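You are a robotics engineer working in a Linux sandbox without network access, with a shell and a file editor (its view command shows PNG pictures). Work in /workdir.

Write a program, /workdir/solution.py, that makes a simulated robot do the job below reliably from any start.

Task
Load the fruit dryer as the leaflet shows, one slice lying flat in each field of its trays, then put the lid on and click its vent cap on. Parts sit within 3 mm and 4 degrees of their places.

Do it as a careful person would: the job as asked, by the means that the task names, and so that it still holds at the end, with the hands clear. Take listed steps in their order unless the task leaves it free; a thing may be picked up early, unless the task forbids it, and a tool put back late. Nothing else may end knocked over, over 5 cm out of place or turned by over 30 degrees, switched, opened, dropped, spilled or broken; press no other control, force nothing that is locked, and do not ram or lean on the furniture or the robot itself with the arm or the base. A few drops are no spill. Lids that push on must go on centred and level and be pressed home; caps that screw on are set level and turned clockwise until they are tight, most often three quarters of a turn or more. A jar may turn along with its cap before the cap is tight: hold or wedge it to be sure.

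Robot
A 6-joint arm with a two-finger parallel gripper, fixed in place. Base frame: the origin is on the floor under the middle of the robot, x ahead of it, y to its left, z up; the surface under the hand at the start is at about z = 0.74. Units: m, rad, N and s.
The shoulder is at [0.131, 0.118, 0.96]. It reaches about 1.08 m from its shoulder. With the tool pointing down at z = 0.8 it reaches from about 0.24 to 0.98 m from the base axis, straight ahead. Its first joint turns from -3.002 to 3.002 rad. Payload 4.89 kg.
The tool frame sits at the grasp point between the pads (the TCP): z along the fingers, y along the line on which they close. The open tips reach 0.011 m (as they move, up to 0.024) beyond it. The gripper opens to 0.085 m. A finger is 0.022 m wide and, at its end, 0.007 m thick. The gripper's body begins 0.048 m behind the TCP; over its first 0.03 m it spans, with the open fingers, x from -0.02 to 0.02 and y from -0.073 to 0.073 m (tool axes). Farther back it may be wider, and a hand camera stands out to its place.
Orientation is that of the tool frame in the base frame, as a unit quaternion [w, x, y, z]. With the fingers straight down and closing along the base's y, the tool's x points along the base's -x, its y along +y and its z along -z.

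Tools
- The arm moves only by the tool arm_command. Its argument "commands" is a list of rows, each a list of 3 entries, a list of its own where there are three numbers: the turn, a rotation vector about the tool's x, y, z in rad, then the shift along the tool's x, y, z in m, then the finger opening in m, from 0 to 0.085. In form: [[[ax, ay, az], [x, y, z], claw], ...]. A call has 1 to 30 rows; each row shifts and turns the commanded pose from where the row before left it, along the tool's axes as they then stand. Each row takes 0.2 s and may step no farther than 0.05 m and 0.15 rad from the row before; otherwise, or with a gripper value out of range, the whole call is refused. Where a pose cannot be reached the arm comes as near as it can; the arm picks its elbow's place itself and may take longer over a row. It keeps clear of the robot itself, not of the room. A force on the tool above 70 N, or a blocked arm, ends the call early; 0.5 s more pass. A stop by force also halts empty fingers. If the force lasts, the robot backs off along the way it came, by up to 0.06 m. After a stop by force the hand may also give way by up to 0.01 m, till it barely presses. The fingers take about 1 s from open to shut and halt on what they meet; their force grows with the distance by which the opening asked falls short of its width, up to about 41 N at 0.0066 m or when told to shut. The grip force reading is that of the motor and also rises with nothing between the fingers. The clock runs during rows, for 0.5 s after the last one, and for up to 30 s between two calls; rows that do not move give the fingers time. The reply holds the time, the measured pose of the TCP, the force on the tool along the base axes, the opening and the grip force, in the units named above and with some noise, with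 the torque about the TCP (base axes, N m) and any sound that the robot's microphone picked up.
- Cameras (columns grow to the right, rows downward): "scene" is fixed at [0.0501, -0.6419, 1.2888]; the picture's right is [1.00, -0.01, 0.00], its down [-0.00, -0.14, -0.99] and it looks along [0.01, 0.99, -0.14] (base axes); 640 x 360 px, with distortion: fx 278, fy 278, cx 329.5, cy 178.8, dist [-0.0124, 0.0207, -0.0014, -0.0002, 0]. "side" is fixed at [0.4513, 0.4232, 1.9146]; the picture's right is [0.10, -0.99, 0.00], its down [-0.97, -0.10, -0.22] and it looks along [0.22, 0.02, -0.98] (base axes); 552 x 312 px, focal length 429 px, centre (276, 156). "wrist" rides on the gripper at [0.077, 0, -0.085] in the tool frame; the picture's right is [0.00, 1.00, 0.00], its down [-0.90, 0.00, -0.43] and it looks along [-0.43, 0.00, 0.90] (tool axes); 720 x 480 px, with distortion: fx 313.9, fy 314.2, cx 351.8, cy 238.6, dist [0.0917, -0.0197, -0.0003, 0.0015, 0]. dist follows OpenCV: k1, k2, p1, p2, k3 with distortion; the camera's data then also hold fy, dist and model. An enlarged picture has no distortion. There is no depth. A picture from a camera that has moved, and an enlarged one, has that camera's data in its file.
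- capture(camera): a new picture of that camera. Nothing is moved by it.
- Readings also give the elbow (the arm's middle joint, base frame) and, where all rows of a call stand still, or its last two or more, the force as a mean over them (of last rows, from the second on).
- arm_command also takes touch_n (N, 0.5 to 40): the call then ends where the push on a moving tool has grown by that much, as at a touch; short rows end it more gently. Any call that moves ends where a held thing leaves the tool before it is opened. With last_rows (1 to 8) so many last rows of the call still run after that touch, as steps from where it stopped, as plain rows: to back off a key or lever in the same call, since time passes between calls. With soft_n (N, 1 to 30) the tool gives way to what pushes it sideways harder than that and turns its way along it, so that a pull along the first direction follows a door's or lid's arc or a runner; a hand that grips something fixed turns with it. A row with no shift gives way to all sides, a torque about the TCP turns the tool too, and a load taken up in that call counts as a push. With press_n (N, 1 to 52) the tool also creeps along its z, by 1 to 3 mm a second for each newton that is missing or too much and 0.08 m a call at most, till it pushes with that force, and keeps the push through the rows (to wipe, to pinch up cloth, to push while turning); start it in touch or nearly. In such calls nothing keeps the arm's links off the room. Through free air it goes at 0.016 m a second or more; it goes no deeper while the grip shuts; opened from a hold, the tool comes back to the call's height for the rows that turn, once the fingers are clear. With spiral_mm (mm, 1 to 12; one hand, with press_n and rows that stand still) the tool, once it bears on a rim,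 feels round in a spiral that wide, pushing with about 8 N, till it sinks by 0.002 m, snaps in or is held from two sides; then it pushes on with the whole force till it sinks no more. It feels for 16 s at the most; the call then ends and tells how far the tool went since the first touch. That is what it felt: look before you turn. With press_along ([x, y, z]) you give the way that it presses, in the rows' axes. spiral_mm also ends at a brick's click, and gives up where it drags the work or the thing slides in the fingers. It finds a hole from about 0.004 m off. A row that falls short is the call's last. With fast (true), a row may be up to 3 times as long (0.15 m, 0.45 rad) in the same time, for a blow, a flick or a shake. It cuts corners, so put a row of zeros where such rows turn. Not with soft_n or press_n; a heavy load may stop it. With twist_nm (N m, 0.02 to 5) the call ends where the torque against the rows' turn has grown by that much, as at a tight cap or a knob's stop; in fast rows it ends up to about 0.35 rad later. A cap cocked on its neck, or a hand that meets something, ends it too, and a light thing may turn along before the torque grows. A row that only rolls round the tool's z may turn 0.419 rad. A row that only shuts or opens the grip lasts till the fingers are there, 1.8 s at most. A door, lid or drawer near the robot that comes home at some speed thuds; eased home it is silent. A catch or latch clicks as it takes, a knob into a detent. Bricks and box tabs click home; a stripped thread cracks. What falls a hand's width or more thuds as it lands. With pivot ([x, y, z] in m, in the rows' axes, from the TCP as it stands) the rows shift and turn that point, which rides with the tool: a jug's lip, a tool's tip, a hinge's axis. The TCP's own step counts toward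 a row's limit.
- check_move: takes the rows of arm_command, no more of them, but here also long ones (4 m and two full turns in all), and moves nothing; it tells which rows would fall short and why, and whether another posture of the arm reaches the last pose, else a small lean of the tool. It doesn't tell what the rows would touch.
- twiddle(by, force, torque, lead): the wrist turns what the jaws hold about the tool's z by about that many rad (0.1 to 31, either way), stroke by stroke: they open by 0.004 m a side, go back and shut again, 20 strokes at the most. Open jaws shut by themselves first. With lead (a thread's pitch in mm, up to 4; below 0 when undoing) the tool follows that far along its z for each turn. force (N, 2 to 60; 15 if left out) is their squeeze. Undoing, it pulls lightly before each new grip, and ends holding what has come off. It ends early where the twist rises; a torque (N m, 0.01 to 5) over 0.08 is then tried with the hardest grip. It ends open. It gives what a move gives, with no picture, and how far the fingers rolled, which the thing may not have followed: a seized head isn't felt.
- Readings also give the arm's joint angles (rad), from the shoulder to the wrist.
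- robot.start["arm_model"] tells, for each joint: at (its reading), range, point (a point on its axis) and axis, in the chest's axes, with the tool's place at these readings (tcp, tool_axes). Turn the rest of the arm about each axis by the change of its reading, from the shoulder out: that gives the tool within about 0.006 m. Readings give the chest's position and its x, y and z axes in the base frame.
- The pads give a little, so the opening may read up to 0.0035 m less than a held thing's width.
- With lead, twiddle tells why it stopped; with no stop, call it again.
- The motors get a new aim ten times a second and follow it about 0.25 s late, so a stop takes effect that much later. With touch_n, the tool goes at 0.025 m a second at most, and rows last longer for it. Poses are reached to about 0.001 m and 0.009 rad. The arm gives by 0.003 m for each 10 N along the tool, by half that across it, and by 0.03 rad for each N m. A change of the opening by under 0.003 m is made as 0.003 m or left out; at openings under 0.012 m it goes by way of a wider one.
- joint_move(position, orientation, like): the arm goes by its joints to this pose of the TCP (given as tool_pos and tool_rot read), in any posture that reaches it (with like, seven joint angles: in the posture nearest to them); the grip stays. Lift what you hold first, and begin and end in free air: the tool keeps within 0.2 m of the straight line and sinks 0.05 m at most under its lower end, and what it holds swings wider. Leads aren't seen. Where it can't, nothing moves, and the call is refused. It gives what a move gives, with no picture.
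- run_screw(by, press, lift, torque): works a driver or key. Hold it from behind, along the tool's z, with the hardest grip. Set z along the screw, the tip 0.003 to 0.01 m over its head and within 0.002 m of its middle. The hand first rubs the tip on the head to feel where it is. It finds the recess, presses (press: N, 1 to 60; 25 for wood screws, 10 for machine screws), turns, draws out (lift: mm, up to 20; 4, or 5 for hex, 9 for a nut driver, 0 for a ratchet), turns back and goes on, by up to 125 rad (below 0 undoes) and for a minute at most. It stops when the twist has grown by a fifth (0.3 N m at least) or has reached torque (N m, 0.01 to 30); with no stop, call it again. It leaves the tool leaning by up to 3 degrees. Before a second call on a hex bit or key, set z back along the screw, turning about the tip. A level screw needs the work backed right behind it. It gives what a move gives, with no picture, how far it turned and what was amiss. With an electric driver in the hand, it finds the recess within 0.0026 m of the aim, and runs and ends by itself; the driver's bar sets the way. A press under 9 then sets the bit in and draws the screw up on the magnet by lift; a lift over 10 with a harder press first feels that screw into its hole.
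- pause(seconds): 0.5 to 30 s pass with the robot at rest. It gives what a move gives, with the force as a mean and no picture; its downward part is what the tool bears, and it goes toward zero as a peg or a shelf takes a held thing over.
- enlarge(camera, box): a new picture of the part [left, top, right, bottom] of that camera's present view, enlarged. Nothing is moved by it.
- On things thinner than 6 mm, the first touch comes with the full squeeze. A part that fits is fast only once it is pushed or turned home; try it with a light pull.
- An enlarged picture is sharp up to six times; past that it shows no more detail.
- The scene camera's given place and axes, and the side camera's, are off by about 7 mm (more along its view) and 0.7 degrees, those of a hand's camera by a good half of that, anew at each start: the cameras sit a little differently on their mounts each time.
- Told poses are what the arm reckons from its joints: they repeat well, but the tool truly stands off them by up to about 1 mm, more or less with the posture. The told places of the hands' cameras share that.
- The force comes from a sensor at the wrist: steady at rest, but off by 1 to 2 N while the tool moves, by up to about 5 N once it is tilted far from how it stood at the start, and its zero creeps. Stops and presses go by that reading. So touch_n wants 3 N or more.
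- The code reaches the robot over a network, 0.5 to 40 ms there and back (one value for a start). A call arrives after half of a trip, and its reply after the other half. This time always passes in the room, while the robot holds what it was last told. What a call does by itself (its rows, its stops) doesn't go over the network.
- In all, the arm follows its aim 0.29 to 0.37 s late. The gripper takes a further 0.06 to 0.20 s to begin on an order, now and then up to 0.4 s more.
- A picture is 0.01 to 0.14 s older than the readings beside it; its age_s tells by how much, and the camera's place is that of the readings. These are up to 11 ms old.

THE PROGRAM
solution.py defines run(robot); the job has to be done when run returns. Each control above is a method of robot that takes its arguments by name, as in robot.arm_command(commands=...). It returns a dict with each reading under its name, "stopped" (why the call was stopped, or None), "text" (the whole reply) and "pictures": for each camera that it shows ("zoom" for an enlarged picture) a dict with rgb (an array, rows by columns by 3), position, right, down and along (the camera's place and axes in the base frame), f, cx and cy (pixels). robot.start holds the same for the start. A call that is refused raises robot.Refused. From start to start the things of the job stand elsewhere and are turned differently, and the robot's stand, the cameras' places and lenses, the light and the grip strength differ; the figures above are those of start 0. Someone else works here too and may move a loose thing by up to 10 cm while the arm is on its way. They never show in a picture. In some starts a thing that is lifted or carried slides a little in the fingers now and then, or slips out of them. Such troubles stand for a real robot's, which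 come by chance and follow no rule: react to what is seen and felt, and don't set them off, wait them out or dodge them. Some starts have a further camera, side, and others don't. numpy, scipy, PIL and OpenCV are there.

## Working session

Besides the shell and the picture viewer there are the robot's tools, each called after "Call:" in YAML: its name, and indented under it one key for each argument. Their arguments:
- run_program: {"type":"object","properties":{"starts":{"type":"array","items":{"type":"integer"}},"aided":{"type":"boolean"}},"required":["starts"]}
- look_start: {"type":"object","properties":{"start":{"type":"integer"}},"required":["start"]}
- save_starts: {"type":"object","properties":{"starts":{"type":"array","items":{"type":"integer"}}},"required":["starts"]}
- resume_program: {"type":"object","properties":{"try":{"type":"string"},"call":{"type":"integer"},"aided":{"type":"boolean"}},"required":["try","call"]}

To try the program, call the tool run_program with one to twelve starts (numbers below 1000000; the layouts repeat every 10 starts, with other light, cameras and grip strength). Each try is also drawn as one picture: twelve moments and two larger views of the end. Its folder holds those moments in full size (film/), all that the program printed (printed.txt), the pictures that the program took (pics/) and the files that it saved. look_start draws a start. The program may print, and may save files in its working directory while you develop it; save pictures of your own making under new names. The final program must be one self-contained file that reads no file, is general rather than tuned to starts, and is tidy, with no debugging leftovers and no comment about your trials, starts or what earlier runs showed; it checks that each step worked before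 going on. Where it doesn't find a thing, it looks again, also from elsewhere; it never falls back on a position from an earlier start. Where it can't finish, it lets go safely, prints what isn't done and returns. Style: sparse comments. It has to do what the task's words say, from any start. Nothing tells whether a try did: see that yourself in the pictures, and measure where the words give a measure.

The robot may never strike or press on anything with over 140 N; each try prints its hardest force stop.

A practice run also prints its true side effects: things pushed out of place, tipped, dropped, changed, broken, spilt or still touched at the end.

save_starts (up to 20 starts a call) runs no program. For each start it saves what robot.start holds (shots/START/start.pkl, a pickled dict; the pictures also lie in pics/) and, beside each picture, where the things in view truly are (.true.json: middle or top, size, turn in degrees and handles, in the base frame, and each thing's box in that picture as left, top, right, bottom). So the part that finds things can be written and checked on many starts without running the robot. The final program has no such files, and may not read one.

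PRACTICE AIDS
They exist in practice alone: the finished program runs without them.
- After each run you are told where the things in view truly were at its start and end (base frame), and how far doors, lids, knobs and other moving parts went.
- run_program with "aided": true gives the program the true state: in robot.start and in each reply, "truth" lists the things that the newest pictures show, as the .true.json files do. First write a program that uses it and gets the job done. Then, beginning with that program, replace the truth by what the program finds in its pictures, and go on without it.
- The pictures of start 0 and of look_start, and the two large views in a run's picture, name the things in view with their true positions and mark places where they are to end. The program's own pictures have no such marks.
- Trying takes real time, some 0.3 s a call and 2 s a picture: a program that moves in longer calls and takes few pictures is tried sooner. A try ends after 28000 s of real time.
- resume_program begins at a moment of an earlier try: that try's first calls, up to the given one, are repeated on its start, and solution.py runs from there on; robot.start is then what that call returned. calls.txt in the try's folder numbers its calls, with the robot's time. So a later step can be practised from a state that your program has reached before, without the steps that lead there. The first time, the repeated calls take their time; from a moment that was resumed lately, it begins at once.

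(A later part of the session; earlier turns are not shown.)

```bash
cd /workdir && cat src/e_hunt.py src/f_bench.py
```

```text
class Hunt:
    """Seeks the pose of a fallen thing that best explains several views."""

    def __init__(self, views, kind, things, relief):
        self.views, self.kind, self.relief = views, kind, relief
        self.shape, self.body = KINDS[kind], body_of(kind)
        self.known = [pose for each, pose in things if each == kind]
        self.taken = np.array([carry(pose, self.shape.height / 2 * UP) for pose in self.known] + [-UP])
        edges = self.shape.edges
        if kind == 'tray':
            edges = edges[edges[:, 2] != FLOOR]
        if kind == 'lid':
            # Only its neck tells the lid from the rim of a tray.
            edges = np.vstack([NECK] * 6 + [edges])
        self.edges = edges[::len(edges) // (40 if self.shape.radius else 130)]
        self.random = np.random.default_rng(0)
        if self.shape.radius:
            self.skin = self.skin_of()
            self.evidence = [self.evidence_in(view) for view in views]

    def skin_of(self):
        """Points on the coloured faces, with normals as long as their share of a face's area."""
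        radius, height = self.shape.radius, self.shape.height
        face = rings(radius * np.array([0.5, 0.75, 0.92]), [0], 14)
        points = [face, face + height * UP]
        normals = [np.tile(side * UP / len(face), (len(face), 1)) for side in (-1, 1)]
        if self.kind == 'cap':
            points.append(rings([radius], height * np.array([0.1, 0.5, 0.9]), 14))
            normals.append(points[-1] * (1, 1, 0) * 2 * height / radius ** 2 / len(face))
        return np.vstack(points), np.vstack(normals)

    def evidence_in(self, view):
        """1 for the thing's colour, -1 for another, 0 where its colour is pale or accounted for."""
        unexplained = copy(view)
        unexplained.clear = view.clear.copy()
        for pose in self.known:
            unexplained.hide(carry(pose, self.body))
        rich, pale = (cv2.morphologyEx(np.uint8(view.coloured(self.kind, share)), cv2.MORPH_CLOSE, np.ones((5, 5)))
                      for share in (1.0, 0.35))
        return np.float32(rich * unexplained.clear) - (1 - pale) * view.clear

    @staticmethod
    def pick(image, pixels):
        height, width = image.shape[:2]
        x, y = (np.clip(pixels[..., i] + 0.5, 0, size - 1).astype(int) for i, size in enumerate((width, height)))
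        return image[y, x]

    def blur(self, reach):
        """Prepares each view's edge directions, as doubled angles, at that scale."""
        self.directions = []
        for view in self.views:
            sigma = max(500 * reach, 0.8)
            lab = cv2.GaussianBlur(view.lab, (0, 0), sigma)
            dx, dy = (cv2.Sobel(lab, cv2.CV_32F, i, 1 - i, scale=sigma / 8) for i in (1, 0))
            size = (dx * dx + dy * dy).sum(2) + 1.0
            self.directions.append(((dx + 1j * dy) ** 2).sum(2) * view.clear / size)

    def marks(self, poses, index):
        """How well the edges, and the colours, of the thing in each pose agree with one view."""
        view, edges = self.views[index], self.edges
        camera = view.pose[:3, 3]
        eye = np.einsum('ni,nij->nj', camera - poses[:, :3, 3], poses[:, :3, :3])
        way = eye / np.linalg.norm(eye, axis=1, keepdims=True)
        slant = np.clip((eye @ edges[:, 3:6].T - (edges[:, :3] * edges[:, 3:6]).sum(1)) / eye[:, 2:], -8, 8)
        points = carry_all(poses, edges[:, :3])
        pixels = view.project(points)
        along = view.project(carry_all(poses, edges[:, :3] + 1e-3 * np.cross(UP, edges[:, 3:6]))) - pixels
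        turned = np.exp(-2j * np.arctan2(along[..., 1], along[..., 0]))
        due = (slant >= edges[:, 9]) & (slant < edges[:, 10])
        strength = -(self.pick(self.directions[index], pixels) * turned).real * ~self.relief.hides(points, camera)
        weight = 0.8 if self.kind == 'cap' else np.maximum(way[:, 2], 0)
        edge_mark = weight * (strength * due).sum(1) / (due.sum(1) + 1)
        if not self.shape.radius:
            return edge_mark, 0 * edge_mark
        points = carry_all(poses, self.skin[0])
        area = np.maximum(way @ self.skin[1].T, 0) * ~self.relief.hides(points, camera)
        halo = view.project(carry_all(poses, rings([1.35 * self.shape.radius], [self.shape.height / 2], 14)))
        spill = np.abs(way[:, 2]) * np.maximum(self.pick(self.evidence[index], halo), 0).mean(1)
        return edge_mark, (area * self.pick(self.evidence[index], view.project(points))).sum(1) - spill

    def score(self, poses):
        scores = []
        for some in np.array_split(poses, len(poses) // 2000 + 1):
            marks = np.mean([self.marks(some, index) for index in range(len(self.views))], axis=0)
            sunk = np.clip(self.relief.depth(carry_all(some, self.body)) - 0.006, 0, 0.01).mean(1)
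            scores.append(marks.sum(0) - 100 * sunk - self.is_known(some))
        return np.concatenate(scores)

    def is_known(self, poses):
        middles = carry_all(poses, self.shape.height / 2 * UP[None])
        return np.linalg.norm(middles - self.taken, axis=2).min(1) < 0.008

    def scatter(self, poses, shift, angle):
        poses = poses.copy()
        turns = Rotation.from_rotvec(self.random.normal(size=(len(poses), 3)) * angle).as_matrix()
        poses[:, :3, :3] = turns @ poses[:, :3, :3]
        poses[:, :3, 3] += self.random.normal(size=(len(poses), 3)) * shift
        return poses

    def let_down(self, poses):
        poses[:, 2, 3] += self.relief.depth(carry_all(poses, self.body)).max(1)
        return poses

    def settled(self, poses):
        """The poses, tipped until they lie as low as they can."""
        for angle in np.geomspace(0.4, 0.04, 24):
            trials = self.let_down(self.scatter(poses, 0, angle * (1 - UP)))
            poses = np.where(trials[:, 2:3, 3:] < poses[:, 2:3, 3:], trials, poses)
        return poses

    def guesses(self, near):
        if not self.shape.radius:
            poses = np.tile(level(near[:3, 3], yaw_of(near)), (30000, 1, 1))
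            return np.vstack([self.let_down(self.scatter(poses, 0.05, 0.25)),
                              self.settled(self.let_down(self.scatter(poses[:15000], 0.09, 0.25)))])
        points = near[:3, 3] + self.random.uniform(-0.6, 0.6, (300000, 3))
        points[:, 2] += self.relief.depth(points) + self.random.uniform(0.005, 0.04, len(points))
        spots = [cv2.blur(each, (9, 9)).clip(-0.3, 1) - cv2.blur(each, (121, 121)).clip(0, 1) for each in self.evidence]
        votes = sum(self.pick(spot, view.project(points)) for view, spot in zip(self.views, spots))
        votes -= 2 * np.linalg.norm(points - near[:3, 3], axis=1) + 9 * (np.abs(np.hypot(*points.T[:2]) - 0.75) > 0.35)
        poses = np.tile(np.eye(4), (12000, 1, 1))
        poses[:, :3, :3] = Rotation.random(len(poses), random_state=0).as_matrix()
        poses[:, :3, 3] = np.repeat(points[np.argsort(-votes)[:1500]], 8, 0) - self.shape.height / 2 * poses[:, :3, 2]
        return poses

    def run(self, near):
        """The best pose that small random changes lead to, and its score."""
        poses = self.guesses(near)
        for keep, reach in ((120, 0.008), (60, 0.006), (30, 0.004), (16, 0.002), (8, 0.001), (4, 0.0005)):
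            self.blur(reach)
            poses = poses[np.argsort(-self.score(poses))[:keep]]
            for _ in range(4):
                count = 1800 // keep
                trials = self.scatter(np.repeat(poses, count, 0), reach / 2, reach / (self.shape.radius or 0.16))
                trials[::count] = poses
                poses = trials[self.score(trials).reshape(keep, count).argmax(1) + count * np.arange(keep)]
        scores = self.score(poses)
        pose = self.facing(self.polish(poses[scores.argmax()]), UP)
        if self.kind == 'cap' and self.hollow_on_top(pose):
            pose = self.flipped(pose)
        return pose, scores.max() - self.is_known(pose[None])[0]

    def flipped(self, pose):
        return pose @ frame(self.shape.height * UP, turn((np.pi, 0, 0)))

    def hollow_on_top(self, pose):
        """Whether the cap is dark within its rim at the end that the pose takes for its top."""
        votes = 0
        for view, (side, reading) in product(self.views, ((1, pose), (-1, self.flipped(pose)))):
            face, camera = carry(reading, CAP_HEIGHT * UP[None]), view.pose[:3, 3]
            inner, rim = (view.colour(carry(reading, rings(radii, [CAP_HEIGHT])))
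                          for radii in ((0.004, 0.008, 0.012), (0.017,)))
            if teal(rim) > 0.4 and len(inner) > 40 and not self.relief.hides(face, camera).any():
                squareness = (camera - face[0]) @ reading[:3, 2] / np.linalg.norm(camera - face)
                votes += side * max(squareness - 0.1, 0) * (0.65 - np.median(inner[:, 1]) / np.median(rim[:, 1]))
        return votes > 0

    def facing(self, pose, way):
        """A round thing's pose, read so that its upper face is the one that looks that way."""
        return self.flipped(pose) if self.shape.radius and pose[:3, 2] @ way < 0 else pose

    def polish(self, pose):
        """Least squares on the edges that the views show close to the pose."""
        for reach in (0.003, 0.003, 0.002, 0.0012):
            sights = []
            for view in self.views:
                camera = view.pose[:3, 3]
                shown = self.facing(pose, camera - pose[:3, 3])
                edges = self.shape.edges[~self.relief.hides(carry(shown, self.shape.edges[:, :3]), camera)]
                sights.append((view, view.trace(edges, shown, reach)[0], np.linalg.inv(pose) @ shown))
            if sum(len(trace.model) for _, trace, _ in sights) < 30:
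                break
            change, _ = solve(lambda change: np.concatenate([view.misfit(trace, altered(pose, change) @ side)
                                                             for view, trace, side in sights]),
                              np.zeros(6), LOOSE / 4, np.maximum(reach * np.array([600, 400, 250]), 0.6))
            pose = altered(pose, change)
        return pose

# ---------------------------------------------------------------- the table

CAMERA_AT = np.array([0.077, 0.0, -0.085])
GAZE = np.array([-0.2, 0.0, 0.98])
ANY_YAW = np.arange(0, np.pi, 0.05)


class Bench:
    """Where the hand camera has last seen the dryer and the loose things."""

    def __init__(self, robot, arm):
        self.robot, self.arm = robot, arm
        self.mount, self.balance = np.eye(4), np.ones(3)
        self.table, self.base = 0.74, None
        self.stack, self.laid, self.board = [], [], []
        self.loose = {kind: [] for kind in KINDS}
        self.homes = {kind: [] for kind in KINDS}
        self.askew = 0.0

    def seat(self, number):
        """The pose of the part that lies on that many others above the base."""
        return raised(self.base, BASE_HEIGHT + number * TRAY_PITCH)

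    @property
    def top(self):
        return self.seat(len(self.stack) - 1)

    def field(self, place):
        return self.top @ level((*place, FLOOR))

    @property
    def cruise(self):
        """A height at which the tool, and what it holds, clears everything."""
        return self.table + BASE_HEIGHT + LIP + len(self.stack) * TRAY_PITCH + 0.055

    def blocks(self):
        blocks = [part_block(self.base, BASE_HEIGHT + (len(self.stack) - 1) * TRAY_PITCH)]
        blocks += blocks_of(self.stack[-1], self.top) if self.stack else [part_block(self.base, BASE_HEIGHT + LIP)]
        return blocks + self.board + [block for kind, pose in self.things() for block in blocks_of(kind, pose)]

    def blocks_above(self, pose):
        return [block for block in self.blocks() if top_of(block) > pose[2, 3] + 0.005]

    def things(self):
        return self.laid + [(kind, pose) for kind, poses in self.loose.items() for pose in poses]

    def relief(self, margin=0.0):
        return Relief(self.table, self.blocks(), margin)

    def on_stack(self, pose):
        return clearance(pose[None, :3, 3] * (1, 1, 0), [part_block(self.base, 0)]) < 0

    def in_sight(self, pose, view):
        dryer = part_block(self.base, BASE_HEIGHT + len(self.stack) * TRAY_PITCH)
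        return clearance(np.linspace(pose[:3, 3], view.pose[:3, 3], 40), [dryer]) > 0

    def lies_free(self, kind, pose):
        """Whether a thing lies flat on the table, or a slice on the board, with room to take it."""
        grounds = [self.table] + [top_of(block) for block in self.board if kind in SLICES]
        room = clearance(carry(pose, body_of(kind)), self.blocks_above(pose))
        return (tilt_of(pose) < (0.12 if KINDS[kind].radius else 0.04)
                and min(abs(pose[2, 3] - ground) for ground in grounds) < 0.004
                and room > (0.005 if KINDS[kind].radius else -0.003))

    def capture(self):
        return {**self.arm.reply, **self.robot.capture(camera='wrist')}

    def look(self):
        return View(self.capture(), self.mount, self.balance)

    def go_to_see(self, point, distance, yaw=0.0, lean=0.0):
        """Far out, the hand leans more, and then turns to face outward."""
        outward = wrap(np.arctan2(point[1], point[0]) - yaw)
        for share, lean in product(np.linspace(0, 1, 6), np.arange(lean, 1.0, 0.05)):
            rotation = pointing(yaw + share * outward + self.askew, lean)
            pose = frame(point - rotation @ (distance * GAZE + CAMERA_AT), rotation)
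            if self.arm.reaches(pose):
                break
        self.arm.travel(self.arm.drawn_in(pose), self.cruise)

    def look_at(self, point, distance, yaw=0.0):
        self.go_to_see(point, distance, yaw)
        return self.look()

    def sweep(self):
        """Views of the table all round the robot, those near the dryer first."""
        spots = [(0.8, 0.5), (0.6, 0.25), (0.62, 0.85), (0.92, 0.9), (0.9, 0.15), (0.62, -0.35), (0.9, -0.35)]
        for radius, bearing in spots if self.base is None else spots[:5]:
            yield self.look_at(radius * heading(bearing) + self.table * UP, 0.42, bearing)

    def facing(self):
        """The yaw at which the camera looks across the dryer, away from the robot."""
        bearing = bearing_of(self.base)
        return bearing + wrap(yaw_of(self.base) + np.pi / 2 - bearing, np.pi)

    def base_in(self, view):
        score, place = view.scan(GRILLE, self.table, count=1)[0]
        if score > 0.6:
            return view.scan(BASE, self.table, ANY_YAW, place[:3, 3], 0.008, count=1)[0][1]
        return None

    def find_base(self):
        self.base = None
        for view in self.sweep():
            self.base = self.base_in(view)
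            if self.base is not None:
                return self.calibrate()
        raise Mishap('the dryer is not in sight')

    def calibrate(self):
        """Fits the camera's place on the hand, and the base, to views from several sides."""
        replies, facing = [], self.facing()
        for aside, distance, yaw, lean in ((0, 0.19, 1.3, 0), (0.16, 0.27, 0, 0), (0, 0.26, 0, 0.35),
                                           (-0.16, 0.27, 0, 0), (0, 0.19, -1.3, 0), (0, 0.19, 0, 0), (0, 0.3, 0, 0)):
            self.go_to_see(self.seat(0)[:3, 3] + aside * heading(facing + np.pi / 2), distance, facing + yaw, lean)
            replies.append(self.capture())
        views = [View(reply, np.eye(4), self.balance) for reply in replies]
        fits = [fit(view, BASE, self.base, np.array([0.01, 0.01, 0.006, 0.02, 0.02, 0.04]), 0.014) for view in views]
        if min(found.support for found in fits) < 0.6:
            raise Mishap('the dryer is not where it was')
        traces = [view.trace(BASE, found.pose, 0.0012)[0] for view, found in zip(views, fits)]

        def misfits(values):
            mount, base = altered(np.eye(4), values[:6]), altered(self.base, values[6:])
            return [view.misfit(trace, base, view.told @ mount) for view, trace in zip(views, traces)]

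        leeway = np.r_[[0.005] * 3, [0.015] * 3, [0.02] * 3, 0.0005, 0.0005, 0.1]
        values, _ = solve(lambda values: np.concatenate(misfits(values)), np.zeros(12), leeway, (30, 10, 3, 1, 1, 1))
        if max(np.median(np.abs(errors)) for errors in misfits(values)) > 0.9:
            raise Mishap('the views of the dryer disagree')
        self.mount, self.table = altered(np.eye(4), values[:6]), self.table + values[8]
        self.base = level(self.base[:3, 3] + values[6:9], yaw_of(self.base) + values[11])
        plate = views[-1].colour(carry(self.base, outline(0.016, BASE_HEIGHT, ANY)[:, :3]))
        grey = np.median(plate, axis=0)
        self.balance = self.balance * grey.mean() / grey
        self.find_knob([View(reply, self.mount, self.balance) for reply in replies])

    def find_knob(self, views):
        front = list(product(np.arange(-0.1, 0.1, 0.003), [-HALF_WIDTH - 0.008], np.arange(0.012, 0.05, 0.003)))
        sides = [self.base, self.base @ level((0, 0, 0), np.pi)]
        shares = [max(teal(view.colour(carry(side, front))) for view in views
                      if carry(np.linalg.inv(side), view.pose[:3, 3])[1] < 0.2) for side in sides]
        if max(shares) < 0.01:
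            raise Mishap('the knob of the dryer is not in sight')
        self.base = sides[np.argmax(shares)]

    def follow_stack(self, view, anywhere=True):
        """Measures the dryer anew by its topmost part. Tells whether the view shows it."""
        kind = self.stack[-1] if self.stack else None
        rise = self.top[2, 3] - self.table if kind else 0.0

        def check(guess):
            if kind:
                return measure(view, kind, guess, LYING)
            found = fit(view, BASE, guess, LYING, 0.0031)
            return found.pose if found.support > 0.7 else None

        pose = check(raised(self.base, rise))
        if pose is None and anywhere:
            yaws = yaw_of(self.base) + np.arange(-12, 13) * 0.05
            guess = (view.scan(KINDS[kind].outline, self.table + rise, yaws, self.base[:3, 3], 0.16, 1)[0][1]
                     if kind else self.base_in(view))
            pose = None if guess is None else check(alike(guess, self.base))
        if pose is not None:
            self.base = level((*pose[:2, 3], self.table), yaw_of(pose))
        return pose is not None

    def view_stack(self):
        """A view from above that shows the dryer where it now stands."""
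        self.arm.opening = OPEN
        for distance, yaw in ((0.24, 0), (0.36, 0), (0.24, 0), (0.3, 0.7), (0.24, 0), (0.3, -0.7), (0.24, 0)):
            before = self.base
            view = self.look_at(raised(self.seat(len(self.stack)), LIP)[:3, 3], distance, self.facing() + yaw)
            if self.follow_stack(view) and apart(before, self.base) < 0.02 and distance < 0.3:
                return view
        raise Mishap('the dryer is not where it was')

    def note(self, view, kind):
        """Brings the loose things of a kind up to date with a view, and lists those in it."""
        round_one, found = KINDS[kind].radius, []
        spacing = 0.03 if round_one else 0.14
        places = view.scan(KINDS[kind].outline, self.table + BOARD_HEIGHT * (kind in SLICES),
                           (0.0,) if round_one else ANY_YAW, count=10 if round_one else 4)
        for score, guess in places:
            if score < (0.25 if round_one else 0.3) or kind == 'lid' and roughness(view, guess) > 1.3:
                continue
            pose = measure(view, kind, guess, LYING)
            if kind == 'tray' and pose is not None and slatted(view, pose) < 0.8:
                continue
            if pose is not None and self.in_sight(pose, view) and all(apart(pose, other) > spacing for other in found):
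                found.append(pose)
        self.loose[kind] = found + [old for old in self.loose[kind] if all(apart(old, new) > spacing for new in found)]
        return found

    def forget(self, kind, pose):
        self.loose[kind] = [other for other in self.loose[kind] if apart(other, pose) > 0.02]

    def survey(self):
        for view in self.sweep():
            for kind in KINDS:
                self.note(view, kind)
        self.homes = {kind: self.homes[kind] or list(self.loose[kind]) for kind in KINDS}
        self.board = [Block(level((*home[:2, 3], self.table), yaw_of(self.base)), 0.045, 0.045, BOARD_HEIGHT, 0.01)
                      for fruit in SLICES for home in self.homes[fruit]]

    def hint(self, kind):
        """Where a loose thing of this kind was last seen, the nearest to the robot; None if nowhere."""
        if not self.loose[kind]:
            self.survey()
        return min(self.loose[kind], key=range_of, default=None)

    def note_laid(self, view):
        """Finds the kind and pose of each slice that lies in the topmost tray."""
        known, self.laid = self.laid, []
        for fruit in SLICES:
            for score, guess in view.scan(SLICE_OUTLINES[fruit], self.top[2, 3] + FLOOR,
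                                          around=self.base[:3, 3], within=0.13, count=8):
                if score > 0.25 and self.on_stack(guess):
                    pose = measure(view, fruit, guess, LYING)
                    if pose is not None and all(apart(pose, other) > 0.01 for _, other in self.laid):
                        self.laid.append((fruit, pose))
        self.laid += [(fruit, pose) for fruit, pose in known
                      if has_flesh(view, fruit, pose) and all(apart(pose, other) > 0.02 for _, other in self.laid)]

    def views_round(self, pose, distance):
        point = np.r_[pose[:2, 3], self.table + (self.cruise - self.table) * 0.3]
        for yaw, lean in ((1.3, 0.3), (0, 0.3), (-1.3, 0.3), (0, -0.2)):
            self.go_to_see(point, distance, bearing_of(pose) + yaw, lean)
            yield self.look()

    def find_stray(self, kind, near):
        """The pose, however it is tilted, of a thing that was lost near there."""
        def hunt(views, around):
            return Hunt(list(views), kind, self.things(), self.relief(-0.002)).run(around)

        distance, enough = (0.33, 0.5) if KINDS[kind].radius else (0.42, 0.42)
        for swept in (False, True):
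            found, score = hunt(self.sweep() if swept else self.views_round(near, distance), near)
            if swept or score > 0.15 and apart(found, near) > 0.1:
                found, score = hunt(self.views_round(found, 0.33), found)
            if score > enough:
                return found
        raise Mishap(f'the {kind} is not in sight')
```

```bash
cd /workdir && cat src/g_job.py
```

```text
# ---------------------------------------------------------------- the hand

HELD = {'tray': np.array([0.005, 0.003, 0.004, 0.08, 0.08, 0.05]),
        'lid': np.array([0.005, 0.003, 0.004, 0.08, 0.08, 0.05]),
        'cap': np.array([0.005, 0.003, 0.004, 0.002, 0.002, 0.05]),
        **dict.fromkeys(SLICES, np.array([0.005, 0.005, 0.0002, 0.08, 0.08, 0.05]))}
MARGIN = 0.0015
LEANS = (-0.95, 0.3)
TURNS = np.array(sorted(np.arange(-12, 12) * np.pi / 12, key=abs))
SIGHT = np.linspace(CAMERA_AT, (0.015, 0, 0), 25)


def upright(pose):
    """The same place and tilt, without any yaw."""
    axis = np.cross(UP, pose[:3, 2])
    return frame(pose[:3, 3], turn(axis * tilt_of(pose) / (np.linalg.norm(axis) + 1e-12)))


def grasp(kind, thing, yaw, lean):
    """The tool's pose that holds a thing, its finger tips just clear of what lies under them."""
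    shape, rotation = KINDS[kind], pointing(yaw, lean)
    tips = shape.floor + MARGIN + 0.011 * abs(np.sin(lean))
    back = tip_length(shape.thickness) - (shape.contact - tips) / np.cos(lean)
    return upright(thing) @ frame(shape.contact * UP - back * rotation[:, 2], rotation)


def pinch(kind, thing, yaw, lean, aside, depth):
    """The tool's pose that holds a round thing, the tips that deep past the middle of its rim."""
    shape, rotation = KINDS[kind], pointing(yaw, lean)
    offset = rotation @ (aside, 0, depth - tip_length(shape.thickness))
    return upright(thing) @ frame(shape.height / 2 * UP + offset, rotation)


class Hand:
    """Takes, carries and sets down one thing at a time, and keeps note of one that went astray."""

    def __init__(self, arm, bench):
        self.arm, self.bench = arm, bench
        self.held = self.hold = self.stray = None
        self.fumbles, self.balked = 0, []

    @property
    def load(self):
        return self.arm.pose @ self.hold

    def holding(self):
        """Whether the thing is between the fingers. A slice is gripped too lightly to feel."""
        if self.held not in SLICES:
            return abs(self.arm.width - KINDS[self.held].thickness) < (0.0015 if self.held == 'tray' else 0.004)
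        if clearance(carry(self.arm.pose, SIGHT), self.bench.blocks()) < 0.002:
            return True
        view = self.bench.look()
        face = view.project(carry(self.load, rings((0.012, 0.016), [SLICE_HEIGHT / 2])))
        return view.sample(np.float32(view.coloured(self.held)), face).mean() > 0.3

    def roomiest(self, shape, poses, blocks, enough, needed=-1.0, sight=SIGHT[:0]):
        """The index of the first pose within reach that leaves the hand enough room, else of the roomiest."""
        options = [(needed, 1)]
        hand = np.vstack([hand_points(shape.thickness), hand_points(shape.thickness + 2 * shape.play), sight])
        leaflet = Block(level(self.bench.base[:3, 3], self.bench.facing()) @ level((0.33, 0, 0)), 0.2, 1.0, 0.35)
        for index, pose in enumerate(poses):
            if self.arm.reaches(pose, raised(pose, 0.06)):
                near = [block for block in blocks if apart(block.pose, pose) < 0.3] + [leaflet]
                options.append((min(clearance(carry(pose, hand), near), enough), -index))
                if options[-1][0] == enough:
                    break
        return None if max(options) is options[0] else -max(options)[1]

    def choose_grasp(self, kind, thing, postures):
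        poses = [grasp(kind, thing, *posture) for posture in postures]
        index = self.roomiest(KINDS[kind], poses, self.bench.blocks_above(thing), 0.005, -0.001, SIGHT)
        return None if index is None else postures[index]

    def hover(self, shape, pose):
        arm = self.arm
        arm.opening = shape.thickness + 2 * shape.play
        clear = self.bench.relief(0.004).depth(carry(pose, hand_points(arm.opening))).max() + 0.015
        arm.travel(arm.drawn_in(raised(pose, max(clear, 0.05 if shape.radius else 0.1))), self.bench.cruise)

    def close_on(self, kind, thing):
        arm, thickness = self.arm, KINDS[kind].thickness
        if kind not in SLICES:
            arm.grip(0.0)
        elif not arm.grip_softly(thickness):
            arm.grip_softly(thickness - 0.0012)
        self.held, self.hold = kind, np.linalg.inv(arm.pose) @ thing
        self.hold[1, 3] = 0

    def take(self, kind, thing, postures):
        """Grips a loose thing where a last look shows it. Tells the pose that it has there."""
        arm, bench, shape = self.arm, self.bench, KINDS[kind]
        bench.forget(kind, thing)
        posture = self.choose_grasp(kind, thing, postures)
        self.stray = kind, thing
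        self.fumbles += 1
        if posture is None:
            raise Mishap(f'the {kind} is hard to reach')
        yaw, lean = posture
        self.hover(shape, grasp(kind, thing, yaw, lean))
        view = bench.look()
        seen = measure(view, kind, thing, np.array([0.02, 0.02, 0.005, 0.01, 0.01, 0.1]), 0.01)
        if seen is None:
            raise Mishap(f'the {kind} is not where it was')
        if not shape.radius:
            yaw += wrap(yaw_of(seen) - yaw_of(thing))
        thing = level(seen[:3, 3], yaw if shape.radius else yaw_of(seen))
        pose = grasp(kind, thing, yaw, lean)
        if not shape.radius:
            arm.move(raised(pose, 0.04))
        if arm.lower(pose, 0.011 if kind in SLICES else 0.0) > 0.003:
            raise Mishap(f'the fingers met something above the {kind}')
        if kind in SLICES:
            # The finger tips have felt the height that the slice lies at, which places it along the line of sight.
            ground = carry(arm.pose, hand_points(arm.width))[:, 2].min() if arm.reply['stopped'] else seen[2, 3]
            sight = seen[:3, 3] + SLICE_HEIGHT * UP - view.pose[:3, 3]
            thing = shifted(thing, sight * (ground - seen[2, 3]) / sight[2])
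            arm.move(grasp(kind, thing, yaw, lean), step=0.004)
        elif arm.reply['stopped']:
            arm.move(raised(arm.aim, MARGIN))
        self.close_on(kind, thing)
        try:
            self.check_hold()
        except Mishap:
            self.held = None
            raise
        self.fumbles = 0
        if not shape.radius:
            bench.homes[kind].insert(0, thing)
        return thing

    def check_hold(self):
        """Measures how the thing lies in the fingers, and returns the view with it blanked out."""
        kind, view, expected = self.held, self.bench.look(), self.load
        seen = measure(view, kind, expected, HELD[kind], 0.01, kind in SLICES)
        if seen is None or (apart(seen, expected) > 0.005 if kind in SLICES else not self.holding()):
            raise Mishap(f'the {kind} does not lie in the fingers as it should')
        if KINDS[kind].radius:
            view.hide(carry(seen, body_of(kind)))
        if kind not in SLICES:
            self.hold = np.linalg.inv(view.tool) @ seen
        return view

    def route(self, goal):
        """Poses that lead to above the goal, no higher than the hand and its load have to go."""
        arm, relief = self.arm, self.bench.relief(0.02)
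        body = np.vstack([hand_points(arm.width), carry(self.hold, body_of(self.held))])
        line = [arm.aim] + arm.line(arm.aim, goal, 0.015)
        needs = np.array([pose[2, 3] + relief.depth(carry(pose, body)).max() + 0.016 for pose in line])
        heights = np.minimum(np.maximum.accumulate(needs), np.maximum.accumulate(needs[::-1])[::-1])
        heights = heights.max() - (heights.max() - np.maximum(heights[:-1], heights[1:])) // 0.02 * 0.02
        path = []
        for height, legs in groupby(range(len(heights)), heights.__getitem__):
            legs = list(legs)
            path += [at_height(line[index], height) for index in (legs[0], legs[-1] + 1)]
        return [arm.drawn_in(pose) for pose in path]

    def carry_over(self, goal, check):
        """Brings the tool above the goal; where the load seems to slip, it is checked first."""
        for _ in range(6):
            if self.arm.move(*self.route(goal), step=0.03):
                return
            if not self.arm.felt_slip:
                break
            check()
        raise Mishap(f'the {self.held} could not be carried: {self.arm.reply["stopped"]}')

    def carry_to(self, target):
        self.carry_over(target @ np.linalg.inv(self.hold), self.check_hold)
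        return self.check_hold()

    def lower_onto(self, target, beyond):
        """Lowers the held thing until it bears. Tells the height left over."""
        for _ in range(4):
            short = self.arm.lower(target @ np.linalg.inv(self.hold), beyond)
            if not self.arm.felt_slip or short < 0.001:
                break
            self.check_hold()
        return short

    def release(self, gap):
        self.arm.grip(KINDS[self.held].thickness + gap)
        self.held = self.stray = None
        self.arm.lift(0.035)

    def set_down(self, target):
        soft = self.held in SLICES
        if self.lower_onto(target, 0.001 if soft else 0.004) > 0.003:
            raise Mishap(f'the {self.held} caught on something')
        self.release(0.0047 if soft else 0.014)

    def resting_pose(self):
        """The tool's pose that lays the held thing, as level as may be, on a free place that one came from."""
        kind, bench, body = self.held, self.bench, body_of(self.held)
        homes = bench.homes[kind]
        if kind in SLICES:
            homes = [home for fruit in SLICES for home in bench.homes[fruit] if apart(home, self.load) > 0.06]
            homes.sort(key=lambda home: apart(home, self.load))
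        if kind == 'cap':
            homes = sorted(bench.homes['tray'], key=range_of)
        home = max(homes + [level((*self.load[:2, 3], bench.table), yaw_of(self.load))],
                   key=lambda pose: min(clearance(carry(pose, body), bench.blocks_above(pose)), 0.008))
        if not KINDS[kind].radius:
            return alike(home, self.load) @ np.linalg.inv(self.hold)
        lean = np.clip(np.arctan2(-self.hold[0, 2], -self.hold[2, 2]), *LEANS)
        middle = carry(self.hold, KINDS[kind].height / 2 * UP)
        points = np.vstack([carry(self.hold, body), hand_points(self.arm.width)])
        yaw, poses = yaw_of(self.arm.aim) + np.pi, []
        for turned in TURNS:
            rotation = pointing(yaw + turned, lean)
            pose = frame(home[:3, 3] - rotation @ middle, rotation)
            poses.append(raised(pose, home[2, 3] - carry(pose, points)[:, 2].min()))
        index = self.roomiest(KINDS[kind], poses, bench.blocks_above(home), 0.005)
        if index is None:
            raise Mishap(f'there is no place for the {kind}')
        return poses[index]

    def put_back(self):
        def check():
            if not self.holding():
                raise Mishap(f'the {kind} slipped out of the fingers')

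        kind, pose = self.held, self.resting_pose()
        self.carry_over(pose, check)
        for _ in range(4):
            self.arm.lower(pose, 0.001 if kind in SLICES else 0.01)
            if not self.arm.felt_slip:
                break
        place = self.load
        self.release(0.014)
        self.stray = kind, place

    def let_go(self):
        """Puts back what the hand holds, or else sets it down where it is, and lifts the hand clear."""
        arm, bench = self.arm, self.bench
        try:
            if self.held and self.holding():
                self.put_back()
        except Mishap:
            if self.holding():
                arm.lower(raised(arm.aim, bench.relief().depth(carry(self.load, body_of(self.held))).max()), 0.005)
        if self.held:
            self.stray, self.held = (self.held, self.load), None
        if arm.opening < 0.06 and arm.aim[2, 3] < bench.cruise:
            arm.grip(np.clip(arm.width + 0.005, 0.013, OPEN))
        arm.lift(max(bench.cruise - arm.aim[2, 3], 0))
        arm.grip(OPEN)

    def pick_up(self, kind, thing, random):
        """Grips a thing that lies askew or on others, and puts it back where it came from."""
        shape, options, self.fumbles = KINDS[kind], [], 0
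        if shape.radius:
            for yaw, lean, aside, depth in product(TURNS, np.arange(-15, 15) * 0.2,
                                                   (0, 0.006, -0.006), (0.007, 0.0045, 0.0025)):
                if kind == 'cap' or abs(lean) < 2:
                    left = abs(lean - np.clip(lean, *LEANS))
                    cost = 3 * left + 0.5 * abs(lean) + 60 * abs(aside) - 60 * depth
                    options.append((cost, pinch(kind, thing, yaw, lean, aside, depth)))
        else:
            own = yaw_of(np.linalg.inv(upright(thing)) @ thing)
            for yaw, lean in product(np.arange(0, 6, np.pi if kind == 'tray' else np.pi / 2), np.arange(-3, 3) * 0.15):
                options.append((2 * abs(lean), grasp(kind, thing, own + yaw, lean)))
        balked = np.array([pose[:3, 1] for pose in self.balked if apart(pose, thing) < 0.03] + [0 * UP])
        options = [(cost + np.arccos(-pose[2, 2]) + 2 * (np.abs(balked @ pose[:3, 1]) > 0.94).sum()
                    + random.uniform(0, 0.3), pose) for cost, pose in options if pose[2, 2] < -0.5]
        poses = [pose for _, pose in sorted(options, key=lambda option: option[0])]
        blocks = self.bench.blocks() + [Block(level((*thing[:2, 3], self.bench.table)), 1.0, 1.0, 0.0)]
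        index = self.roomiest(shape, poses, blocks, 0.002, 0.001)
        if index is None:
            shape = shape._replace(play=shape.play / 2)
            index = self.roomiest(shape, poses, blocks, 0.002)
        if index is None:
            raise Mishap(f'the {kind} is out of reach')
        self.balked.append(poses[index])
        self.hover(shape, poses[index])
        if self.arm.lower(poses[index]) > 0.005:
            raise Mishap(f'the fingers met something above the {kind}')
        self.close_on(kind, thing)
        if not self.holding():
            self.held = None
            raise Mishap(f'the fingers missed the {kind}')
        self.balked.pop()
        self.put_back()


# ---------------------------------------------------------------- the job

STEPS = ['find the dryer', 'set the first tray', 'fill it', 'set the second tray', 'fill it',
         'put the lid on', 'put the cap on', 'click the cap home']


class Job:
    def __init__(self, robot):
        self.arm = Arm(robot)
        self.bench = Bench(robot, self.arm)
        self.hand = Hand(self.arm, self.bench)
        self.random = np.random.default_rng(0)
        self.done, self.nudges, self.pressed = 0, Counter(), False

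    def advance(self):
        """Looks at how things stand, and does what comes next."""
        bench = self.bench
        if not self.done:
            bench.find_base()
            bench.survey()
            self.done = 1
        elif self.hand.stray:
            self.recover(*self.hand.stray)
        else:
            view, parts = bench.view_stack(), len(bench.stack)
            if 'lid' in bench.stack:
                self.close_vent(view)
            elif not parts or self.fill(view, LEAFLET[parts - 1]):
                self.done = 2 * parts + 1
                self.stack_up('tray' if parts < len(LEAFLET) else 'lid')

    def recover(self, kind, near):
        """Finds a thing that went astray, and brings it to lie flat and free again."""
        bench, hand, shape = self.bench, self.hand, KINDS[kind]
        hand.stray = None
        thing = bench.find_stray(kind, near)
        if not shape.radius and self.seated(kind, thing):
            return self.add_to_stack(kind)
        if bench.on_stack(thing):
            if kind in SLICES and bench.stack[-1:] == ['tray'] and self.slide_home(kind, thing):
                return
            off_neck = change_to(thing, raised(bench.top, GLASS_TOP))[:3]
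            if kind == 'cap' and np.linalg.norm(off_neck) < 0.008 and tilt_of(thing) < 0.15:
                return
        elif bench.lies_free(kind, thing) and hand.fumbles < 3:
            return bench.loose[kind].append(level(thing[:3, 3], yaw_of(thing)))
        hand.stray = kind, thing
        hand.pick_up(kind, thing, self.random)

    def next_loose(self, kind):
        thing = self.bench.hint(kind)
        if thing is None:
            aside = 0.08 * heading(self.random.uniform(0, 2 * np.pi))
            self.hand.stray = kind, shifted(self.bench.top, aside - 0.08 * heading(self.bench.facing()))
            raise Mishap(f'no {kind} is in sight')
        return thing

    def nearest_field(self, piece):
        return min(BACK_ROW + FRONT_ROW, key=lambda place: apart(piece, self.bench.field(place)))

    def slide_home(self, fruit, piece):
        """Slides a slice that fell into the tray toward its field, if that is free. Tells whether it is."""
        bench, place = self.bench, self.nearest_field(piece)
        field = bench.field(place)
        if LEAFLET[len(bench.stack) - 1][place] != fruit or any(apart(field, other) < 0.02 for _, other in bench.laid):
            return False
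        if tilt_of(piece) < 0.07 and abs(piece[2, 3] - field[2, 3]) < 0.003:
            bench.laid.append((fruit, level((*piece[:2, 3], field[2, 3]))))
            return True
        if tilt_of(piece) > 0.7 or self.nudges[place] > 2:
            return False
        self.hand.stray = fruit, piece
        self.nudge(fruit, piece, place)
        return True

    def seated(self, kind, pose):
        seat = self.bench.seat(len(self.bench.stack))
        return abs(pose[2, 3] - seat[2, 3]) < 0.002 and tilt_of(pose) < 0.015 and apart(pose, seat) < 0.01

    def add_to_stack(self, kind):
        self.bench.stack.append(kind)
        self.bench.laid, self.nudges = [], Counter()
        self.done += 1

    def postures(self, kind, thing, leans=(0.0, 0.1, 0.2)):
        """Yaws and leans for a tray or the lid, the same on the table as on the dryer."""
        seat, postures = self.bench.seat(len(self.bench.stack)), []
        for lean, side in product(leans, (0, 1)):
            turned = (np.pi / 2 if kind == 'lid' else np.pi) + side * np.pi
            pose = grasp(kind, seat, yaw_of(seat) + turned, lean)
            if self.arm.reaches(pose, raised(pose, 0.03)):
                postures.append((yaw_of(alike(thing, seat)) + turned, lean))
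        return postures

    def way_near(self, tray, blocks):
        """Two shifts, one after the other, that bring a tray to where the hand reaches its middle."""
        rim = carry(tray, outline(0, 0, ANY)[::3, :3])
        shifts = [np.array([x, y, 0]) for x, y in product(np.arange(-0.3, 0.1, 0.01), repeat=2)]
        for shift in sorted(shifts, key=np.linalg.norm):
            goal = shifted(tray, shift)
            if any(self.arm.reaches(raised(grasp('tray', goal, *posture), 0.13))
                   for posture in self.postures('tray', goal, [0])):
                for corner in (shift / 2, shift * (1, 0, 0), shift * (0, 1, 0)):
                    way = np.vstack([np.linspace(shift, corner, 8), np.linspace(corner, 0, 8)])
                    if all(clearance(rim + step, blocks) > min(0.2 * np.linalg.norm(step) - 0.002, 0.008)
                           for step in way):
                        return corner, shift
        raise Mishap('there is no room to draw the tray near')

    def wall_grasp(self, tray, shifts, blocks):
        """The tool's pose on a wall of a tray, within reach after each of the shifts too."""
        along, across = HALF_LENGTH - WALL_WIDTH / 2, HALF_WIDTH - WALL_WIDTH / 2
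        spots = [(x, y, 0) for x, y in product((0.06, -0.06, 0.085, -0.085), (across, -across))]
        spots += [(x, y, np.pi / 2) for x, y in product((along, -along), (0.04, -0.04))]
        poses = [grasp('tray', tray @ level((x, y, 0.002)), yaw_of(tray) + yaw + side, sign * lean)
                 for lean, sign, (x, y, yaw), side in product(np.arange(0, 0.7, 0.15), (1, -1), spots, (0, np.pi))]
        poses = [pose for pose in poses if all(self.arm.reaches(shifted(pose, shift)) for shift in shifts)]
        index = self.hand.roomiest(KINDS['tray'], poses, blocks, 0.005, 0.0)
        if index is None:
            raise Mishap('the tray is out of reach')
        return poses[index]

    def draw_near(self, tray):
        """Pulls a tray by a wall to a free place where the hand reaches its middle."""
        arm, bench = self.arm, self.bench
        seen = measure(bench.look_at(tray[:3, 3], 0.3, bearing_of(tray)), 'tray', tray, LYING, 0.01)
        bench.forget('tray', tray)
        self.hand.stray = 'tray', tray
        if seen is None:
            raise Mishap('the tray is not where it was')
        blocks = bench.blocks_above(seen)
        shifts = self.way_near(seen, blocks)
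        pose, goal = self.wall_grasp(seen, shifts, blocks), shifted(seen, shifts[-1])
        arm.opening = 0.025
        arm.travel(raised(pose, 0.05), bench.cruise)
        if arm.lower(pose) > 0.004:
            raise Mishap('the fingers met something above the tray')
        arm.grip(0.0)
        if abs(arm.width - WALL_WIDTH) > 0.003:
            raise Mishap('the fingers missed the tray')
        arm.move(*(shifted(pose, shift) for shift in shifts), step=0.015)
        arm.grip(0.025)
        self.hand.stray = None
        bench.loose['tray'].append(goal)
        return goal

    def stack_up(self, kind):
        """Sets a tray or the lid on the dryer."""
        bench, hand = self.bench, self.hand
        thing = self.next_loose(kind)
        poses = [raised(grasp(kind, thing, *posture), 0.06) for posture in self.postures(kind, thing)]
        if kind == 'tray' and not any(map(self.arm.reaches, poses)):
            thing = self.draw_near(thing)
        thing = hand.take(kind, thing, self.postures(kind, thing))
        seat = alike(bench.seat(len(bench.stack)), thing)
        hand.carry_to(seat)
        hand.set_down(seat)
        hand.stray = kind, seat
        seen = measure(bench.look_at(raised(seat, TRAY_PITCH)[:3, 3], 0.24, bench.facing()), kind, seat, LOOSE)
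        if seen is None or not self.seated(kind, seen):
            raise Mishap(f'the {kind} is not seated')
        hand.stray = None
        self.add_to_stack(kind)

    def field_posture(self, fruit, field):
        """The diagonal of a field along which the fingers fit, and the lean that reaches it."""
        yaw = bearing_of(field) + wrap(yaw_of(field) + np.pi / 4 - bearing_of(field), np.pi / 2)
        for lean in np.arange(0, 0.5, 0.04):
            if self.arm.reaches(raised(grasp(fruit, field, yaw, lean), 0.05)):
                return yaw, lean
        raise Mishap('a field of the tray is out of reach')

    def lay(self, fruit, place):
        """Lays a slice in a field of the topmost tray."""
        bench, hand = self.bench, self.hand
        yaw, lean = self.field_posture(fruit, bench.field(place))
        turns = sorted(np.arange(-7, 8) * 0.25, key=abs)
        hand.take(fruit, self.next_loose(fruit), [(yaw + bench.askew + each, lean) for each in turns])
        bench.follow_stack(hand.carry_to(level(bench.field(place)[:3, 3], yaw)), anywhere=False)
        field = bench.field(place)
        hand.set_down(level(field[:3, 3], yaw + wrap(yaw_of(field) + np.pi / 4 - yaw, np.pi / 2)))
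        self.nudges[place] = 0

    def nudge(self, fruit, piece, place):
        """Slides a slice to the middle of its field with the finger tips on its top."""
        arm, field = self.arm, self.bench.field(place)
        self.nudges[place] += 1
        rotation = pointing(*self.field_posture(fruit, field))
        top = carry(piece, SLICE_HEIGHT * UP)
        tips = top + (0.011 * abs(rotation[2, 0]) + 0.02 * np.sin(tilt_of(piece))) * UP
        pose = frame(tips - tip_length(0.028) * rotation[:, 2], rotation)
        shift = (field[:3, 3] - top) * (1, 1, 0)
        arm.opening = 0.028
        arm.travel(raised(pose, 0.03), self.bench.cruise)
        if abs(arm.lower(pose, 0.006)) < 0.005:
            if tilt_of(piece) < 0.04 and piece[2, 3] < field[2, 3] + 0.002:
                arm.move(raised(arm.aim, -0.0006), shifted(raised(arm.aim, -0.0006), shift), step=0.001, touch_n=7)
            else:
                arm.move(shifted(arm.aim, shift), step=0.001, press_n=3.0)
        arm.lift(0.04)

    def fill(self, view, wanted):
        """Does the next thing that the topmost tray needs. Tells whether it needed nothing."""
        bench, vacant = self.bench, dict(wanted)
        bench.note_laid(view)
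        for fruit, piece in bench.laid:
            place = self.nearest_field(piece)
            belongs = vacant.pop(place, None) == fruit
            if belongs and apart(piece, bench.field(place)) < 0.0018 + 0.0002 * min(self.nudges[place], 3):
                continue
            bench.laid = [entry for entry in bench.laid if entry[1] is not piece]
            if belongs and self.nudges[place] < 6:
                self.nudge(fruit, piece, place)
            else:
                self.hand.stray = fruit, piece
                self.hand.pick_up(fruit, piece, self.random)
            return False
        for place, fruit in product(vacant, set(wanted.values())):
            floor = view.project(carry(bench.field(place), rings((0.012, 0.02, 0.027), [SLICE_HEIGHT])))
            if view.sample(np.float32(view.coloured(fruit)), floor).mean() > 0.3:
                self.hand.stray = fruit, bench.field(place)
                raise Mishap(f'a slice of {fruit} does not lie flat')
        if vacant:
            place = max(vacant, key=lambda place: apart(bench.field(place), self.next_loose(vacant[place])))
            self.lay(vacant[place], place)
        return not vacant

    def close_vent(self, view):
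        bench = self.bench
        cap = measure(view, 'cap', raised(bench.top, GLASS_TOP + 0.002), HELD['cap'])
        if cap is None or apart(cap, bench.top) > 0.003:
            self.done, self.pressed = STEPS.index('put the cap on'), False
            self.put_cap()
        elif not self.pressed:
            self.done = STEPS.index('click the cap home')
            self.press_cap()
        else:
            self.done = len(STEPS)

    def put_cap(self):
        arm, bench, hand = self.arm, self.bench, self.hand
        cap = self.next_loose('cap')
        # Far out, the hand leans with its camera on top, clear of the table.
        postures = [(bearing_of(cap) + aside + np.pi * (lean > 0.3), -lean if lean > 0.3 else lean)
                    for lean in np.arange(0, 1.15, 0.05) for aside in TURNS]
        cap = hand.take('cap', cap, postures)
        yaw = yaw_of(cap) + bearing_of(bench.top) - bearing_of(cap)
        necks = [level(raised(bench.top, GLASS_TOP)[:3, 3], yaw + turned) for turned in TURNS]
        neck = max(necks, key=lambda neck: arm.reaches(raised(neck @ np.linalg.inv(hand.hold), 0.05)))
        hand.carry_to(neck)
        arm.heard_snap = False
        if hand.lower_onto(neck, 0.003) > 0.008 and hand.holding():
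            arm.feel_in(8)
        self.pressed = arm.heard_snap
        if not self.pressed and not (hand.holding() and hand.load[2, 3] < neck[2, 3] + 0.008):
            raise Mishap('the cap did not go onto the neck')
        hand.release(0.016)

    def press_cap(self):
        arm, bench = self.arm, self.bench
        height = GLASS_TOP + CAP_HEIGHT + 0.002 + tip_length(0.012)
        pose = frame(bench.top[:3, 3] + height * UP, pointing(bench.facing()))
        arm.opening = 0.012
        arm.travel(raised(pose, 0.03), bench.cruise)
        if arm.lower(pose, 0.004) < 0.008:
            for force in (12, 30):
                if not arm.heard_snap:
                    arm.move(raised(arm.aim, -0.015), step=0.0008, touch_n=force)
        self.pressed = arm.heard_snap or arm.pose[2, 3] < pose[2, 3] + 0.002
        arm.lift(0.04)
        if not self.pressed:
            self.hand.stray = 'cap', raised(bench.top, GLASS_TOP)
            raise Mishap('the cap does not go home')


def run(robot):
    job, best, idle = Job(robot), (0, 0), 0
    while job.done < len(STEPS) and idle < 25:
        try:
            job.advance()
        except Mishap as mishap:
            print(f'Looking again: {mishap}')
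            job.hand.let_go()
            job.bench.askew = job.random.uniform(-0.25, 0.25)
        progress = job.done, len(job.bench.laid)
        best, idle = max(best, progress), 0 if progress > best else idle + 1
    if job.done < len(STEPS):
        job.hand.let_go()
        print('Not done: ' + ', '.join(STEPS[job.done:]))
    else:
        print('The dryer is loaded and closed.')
```

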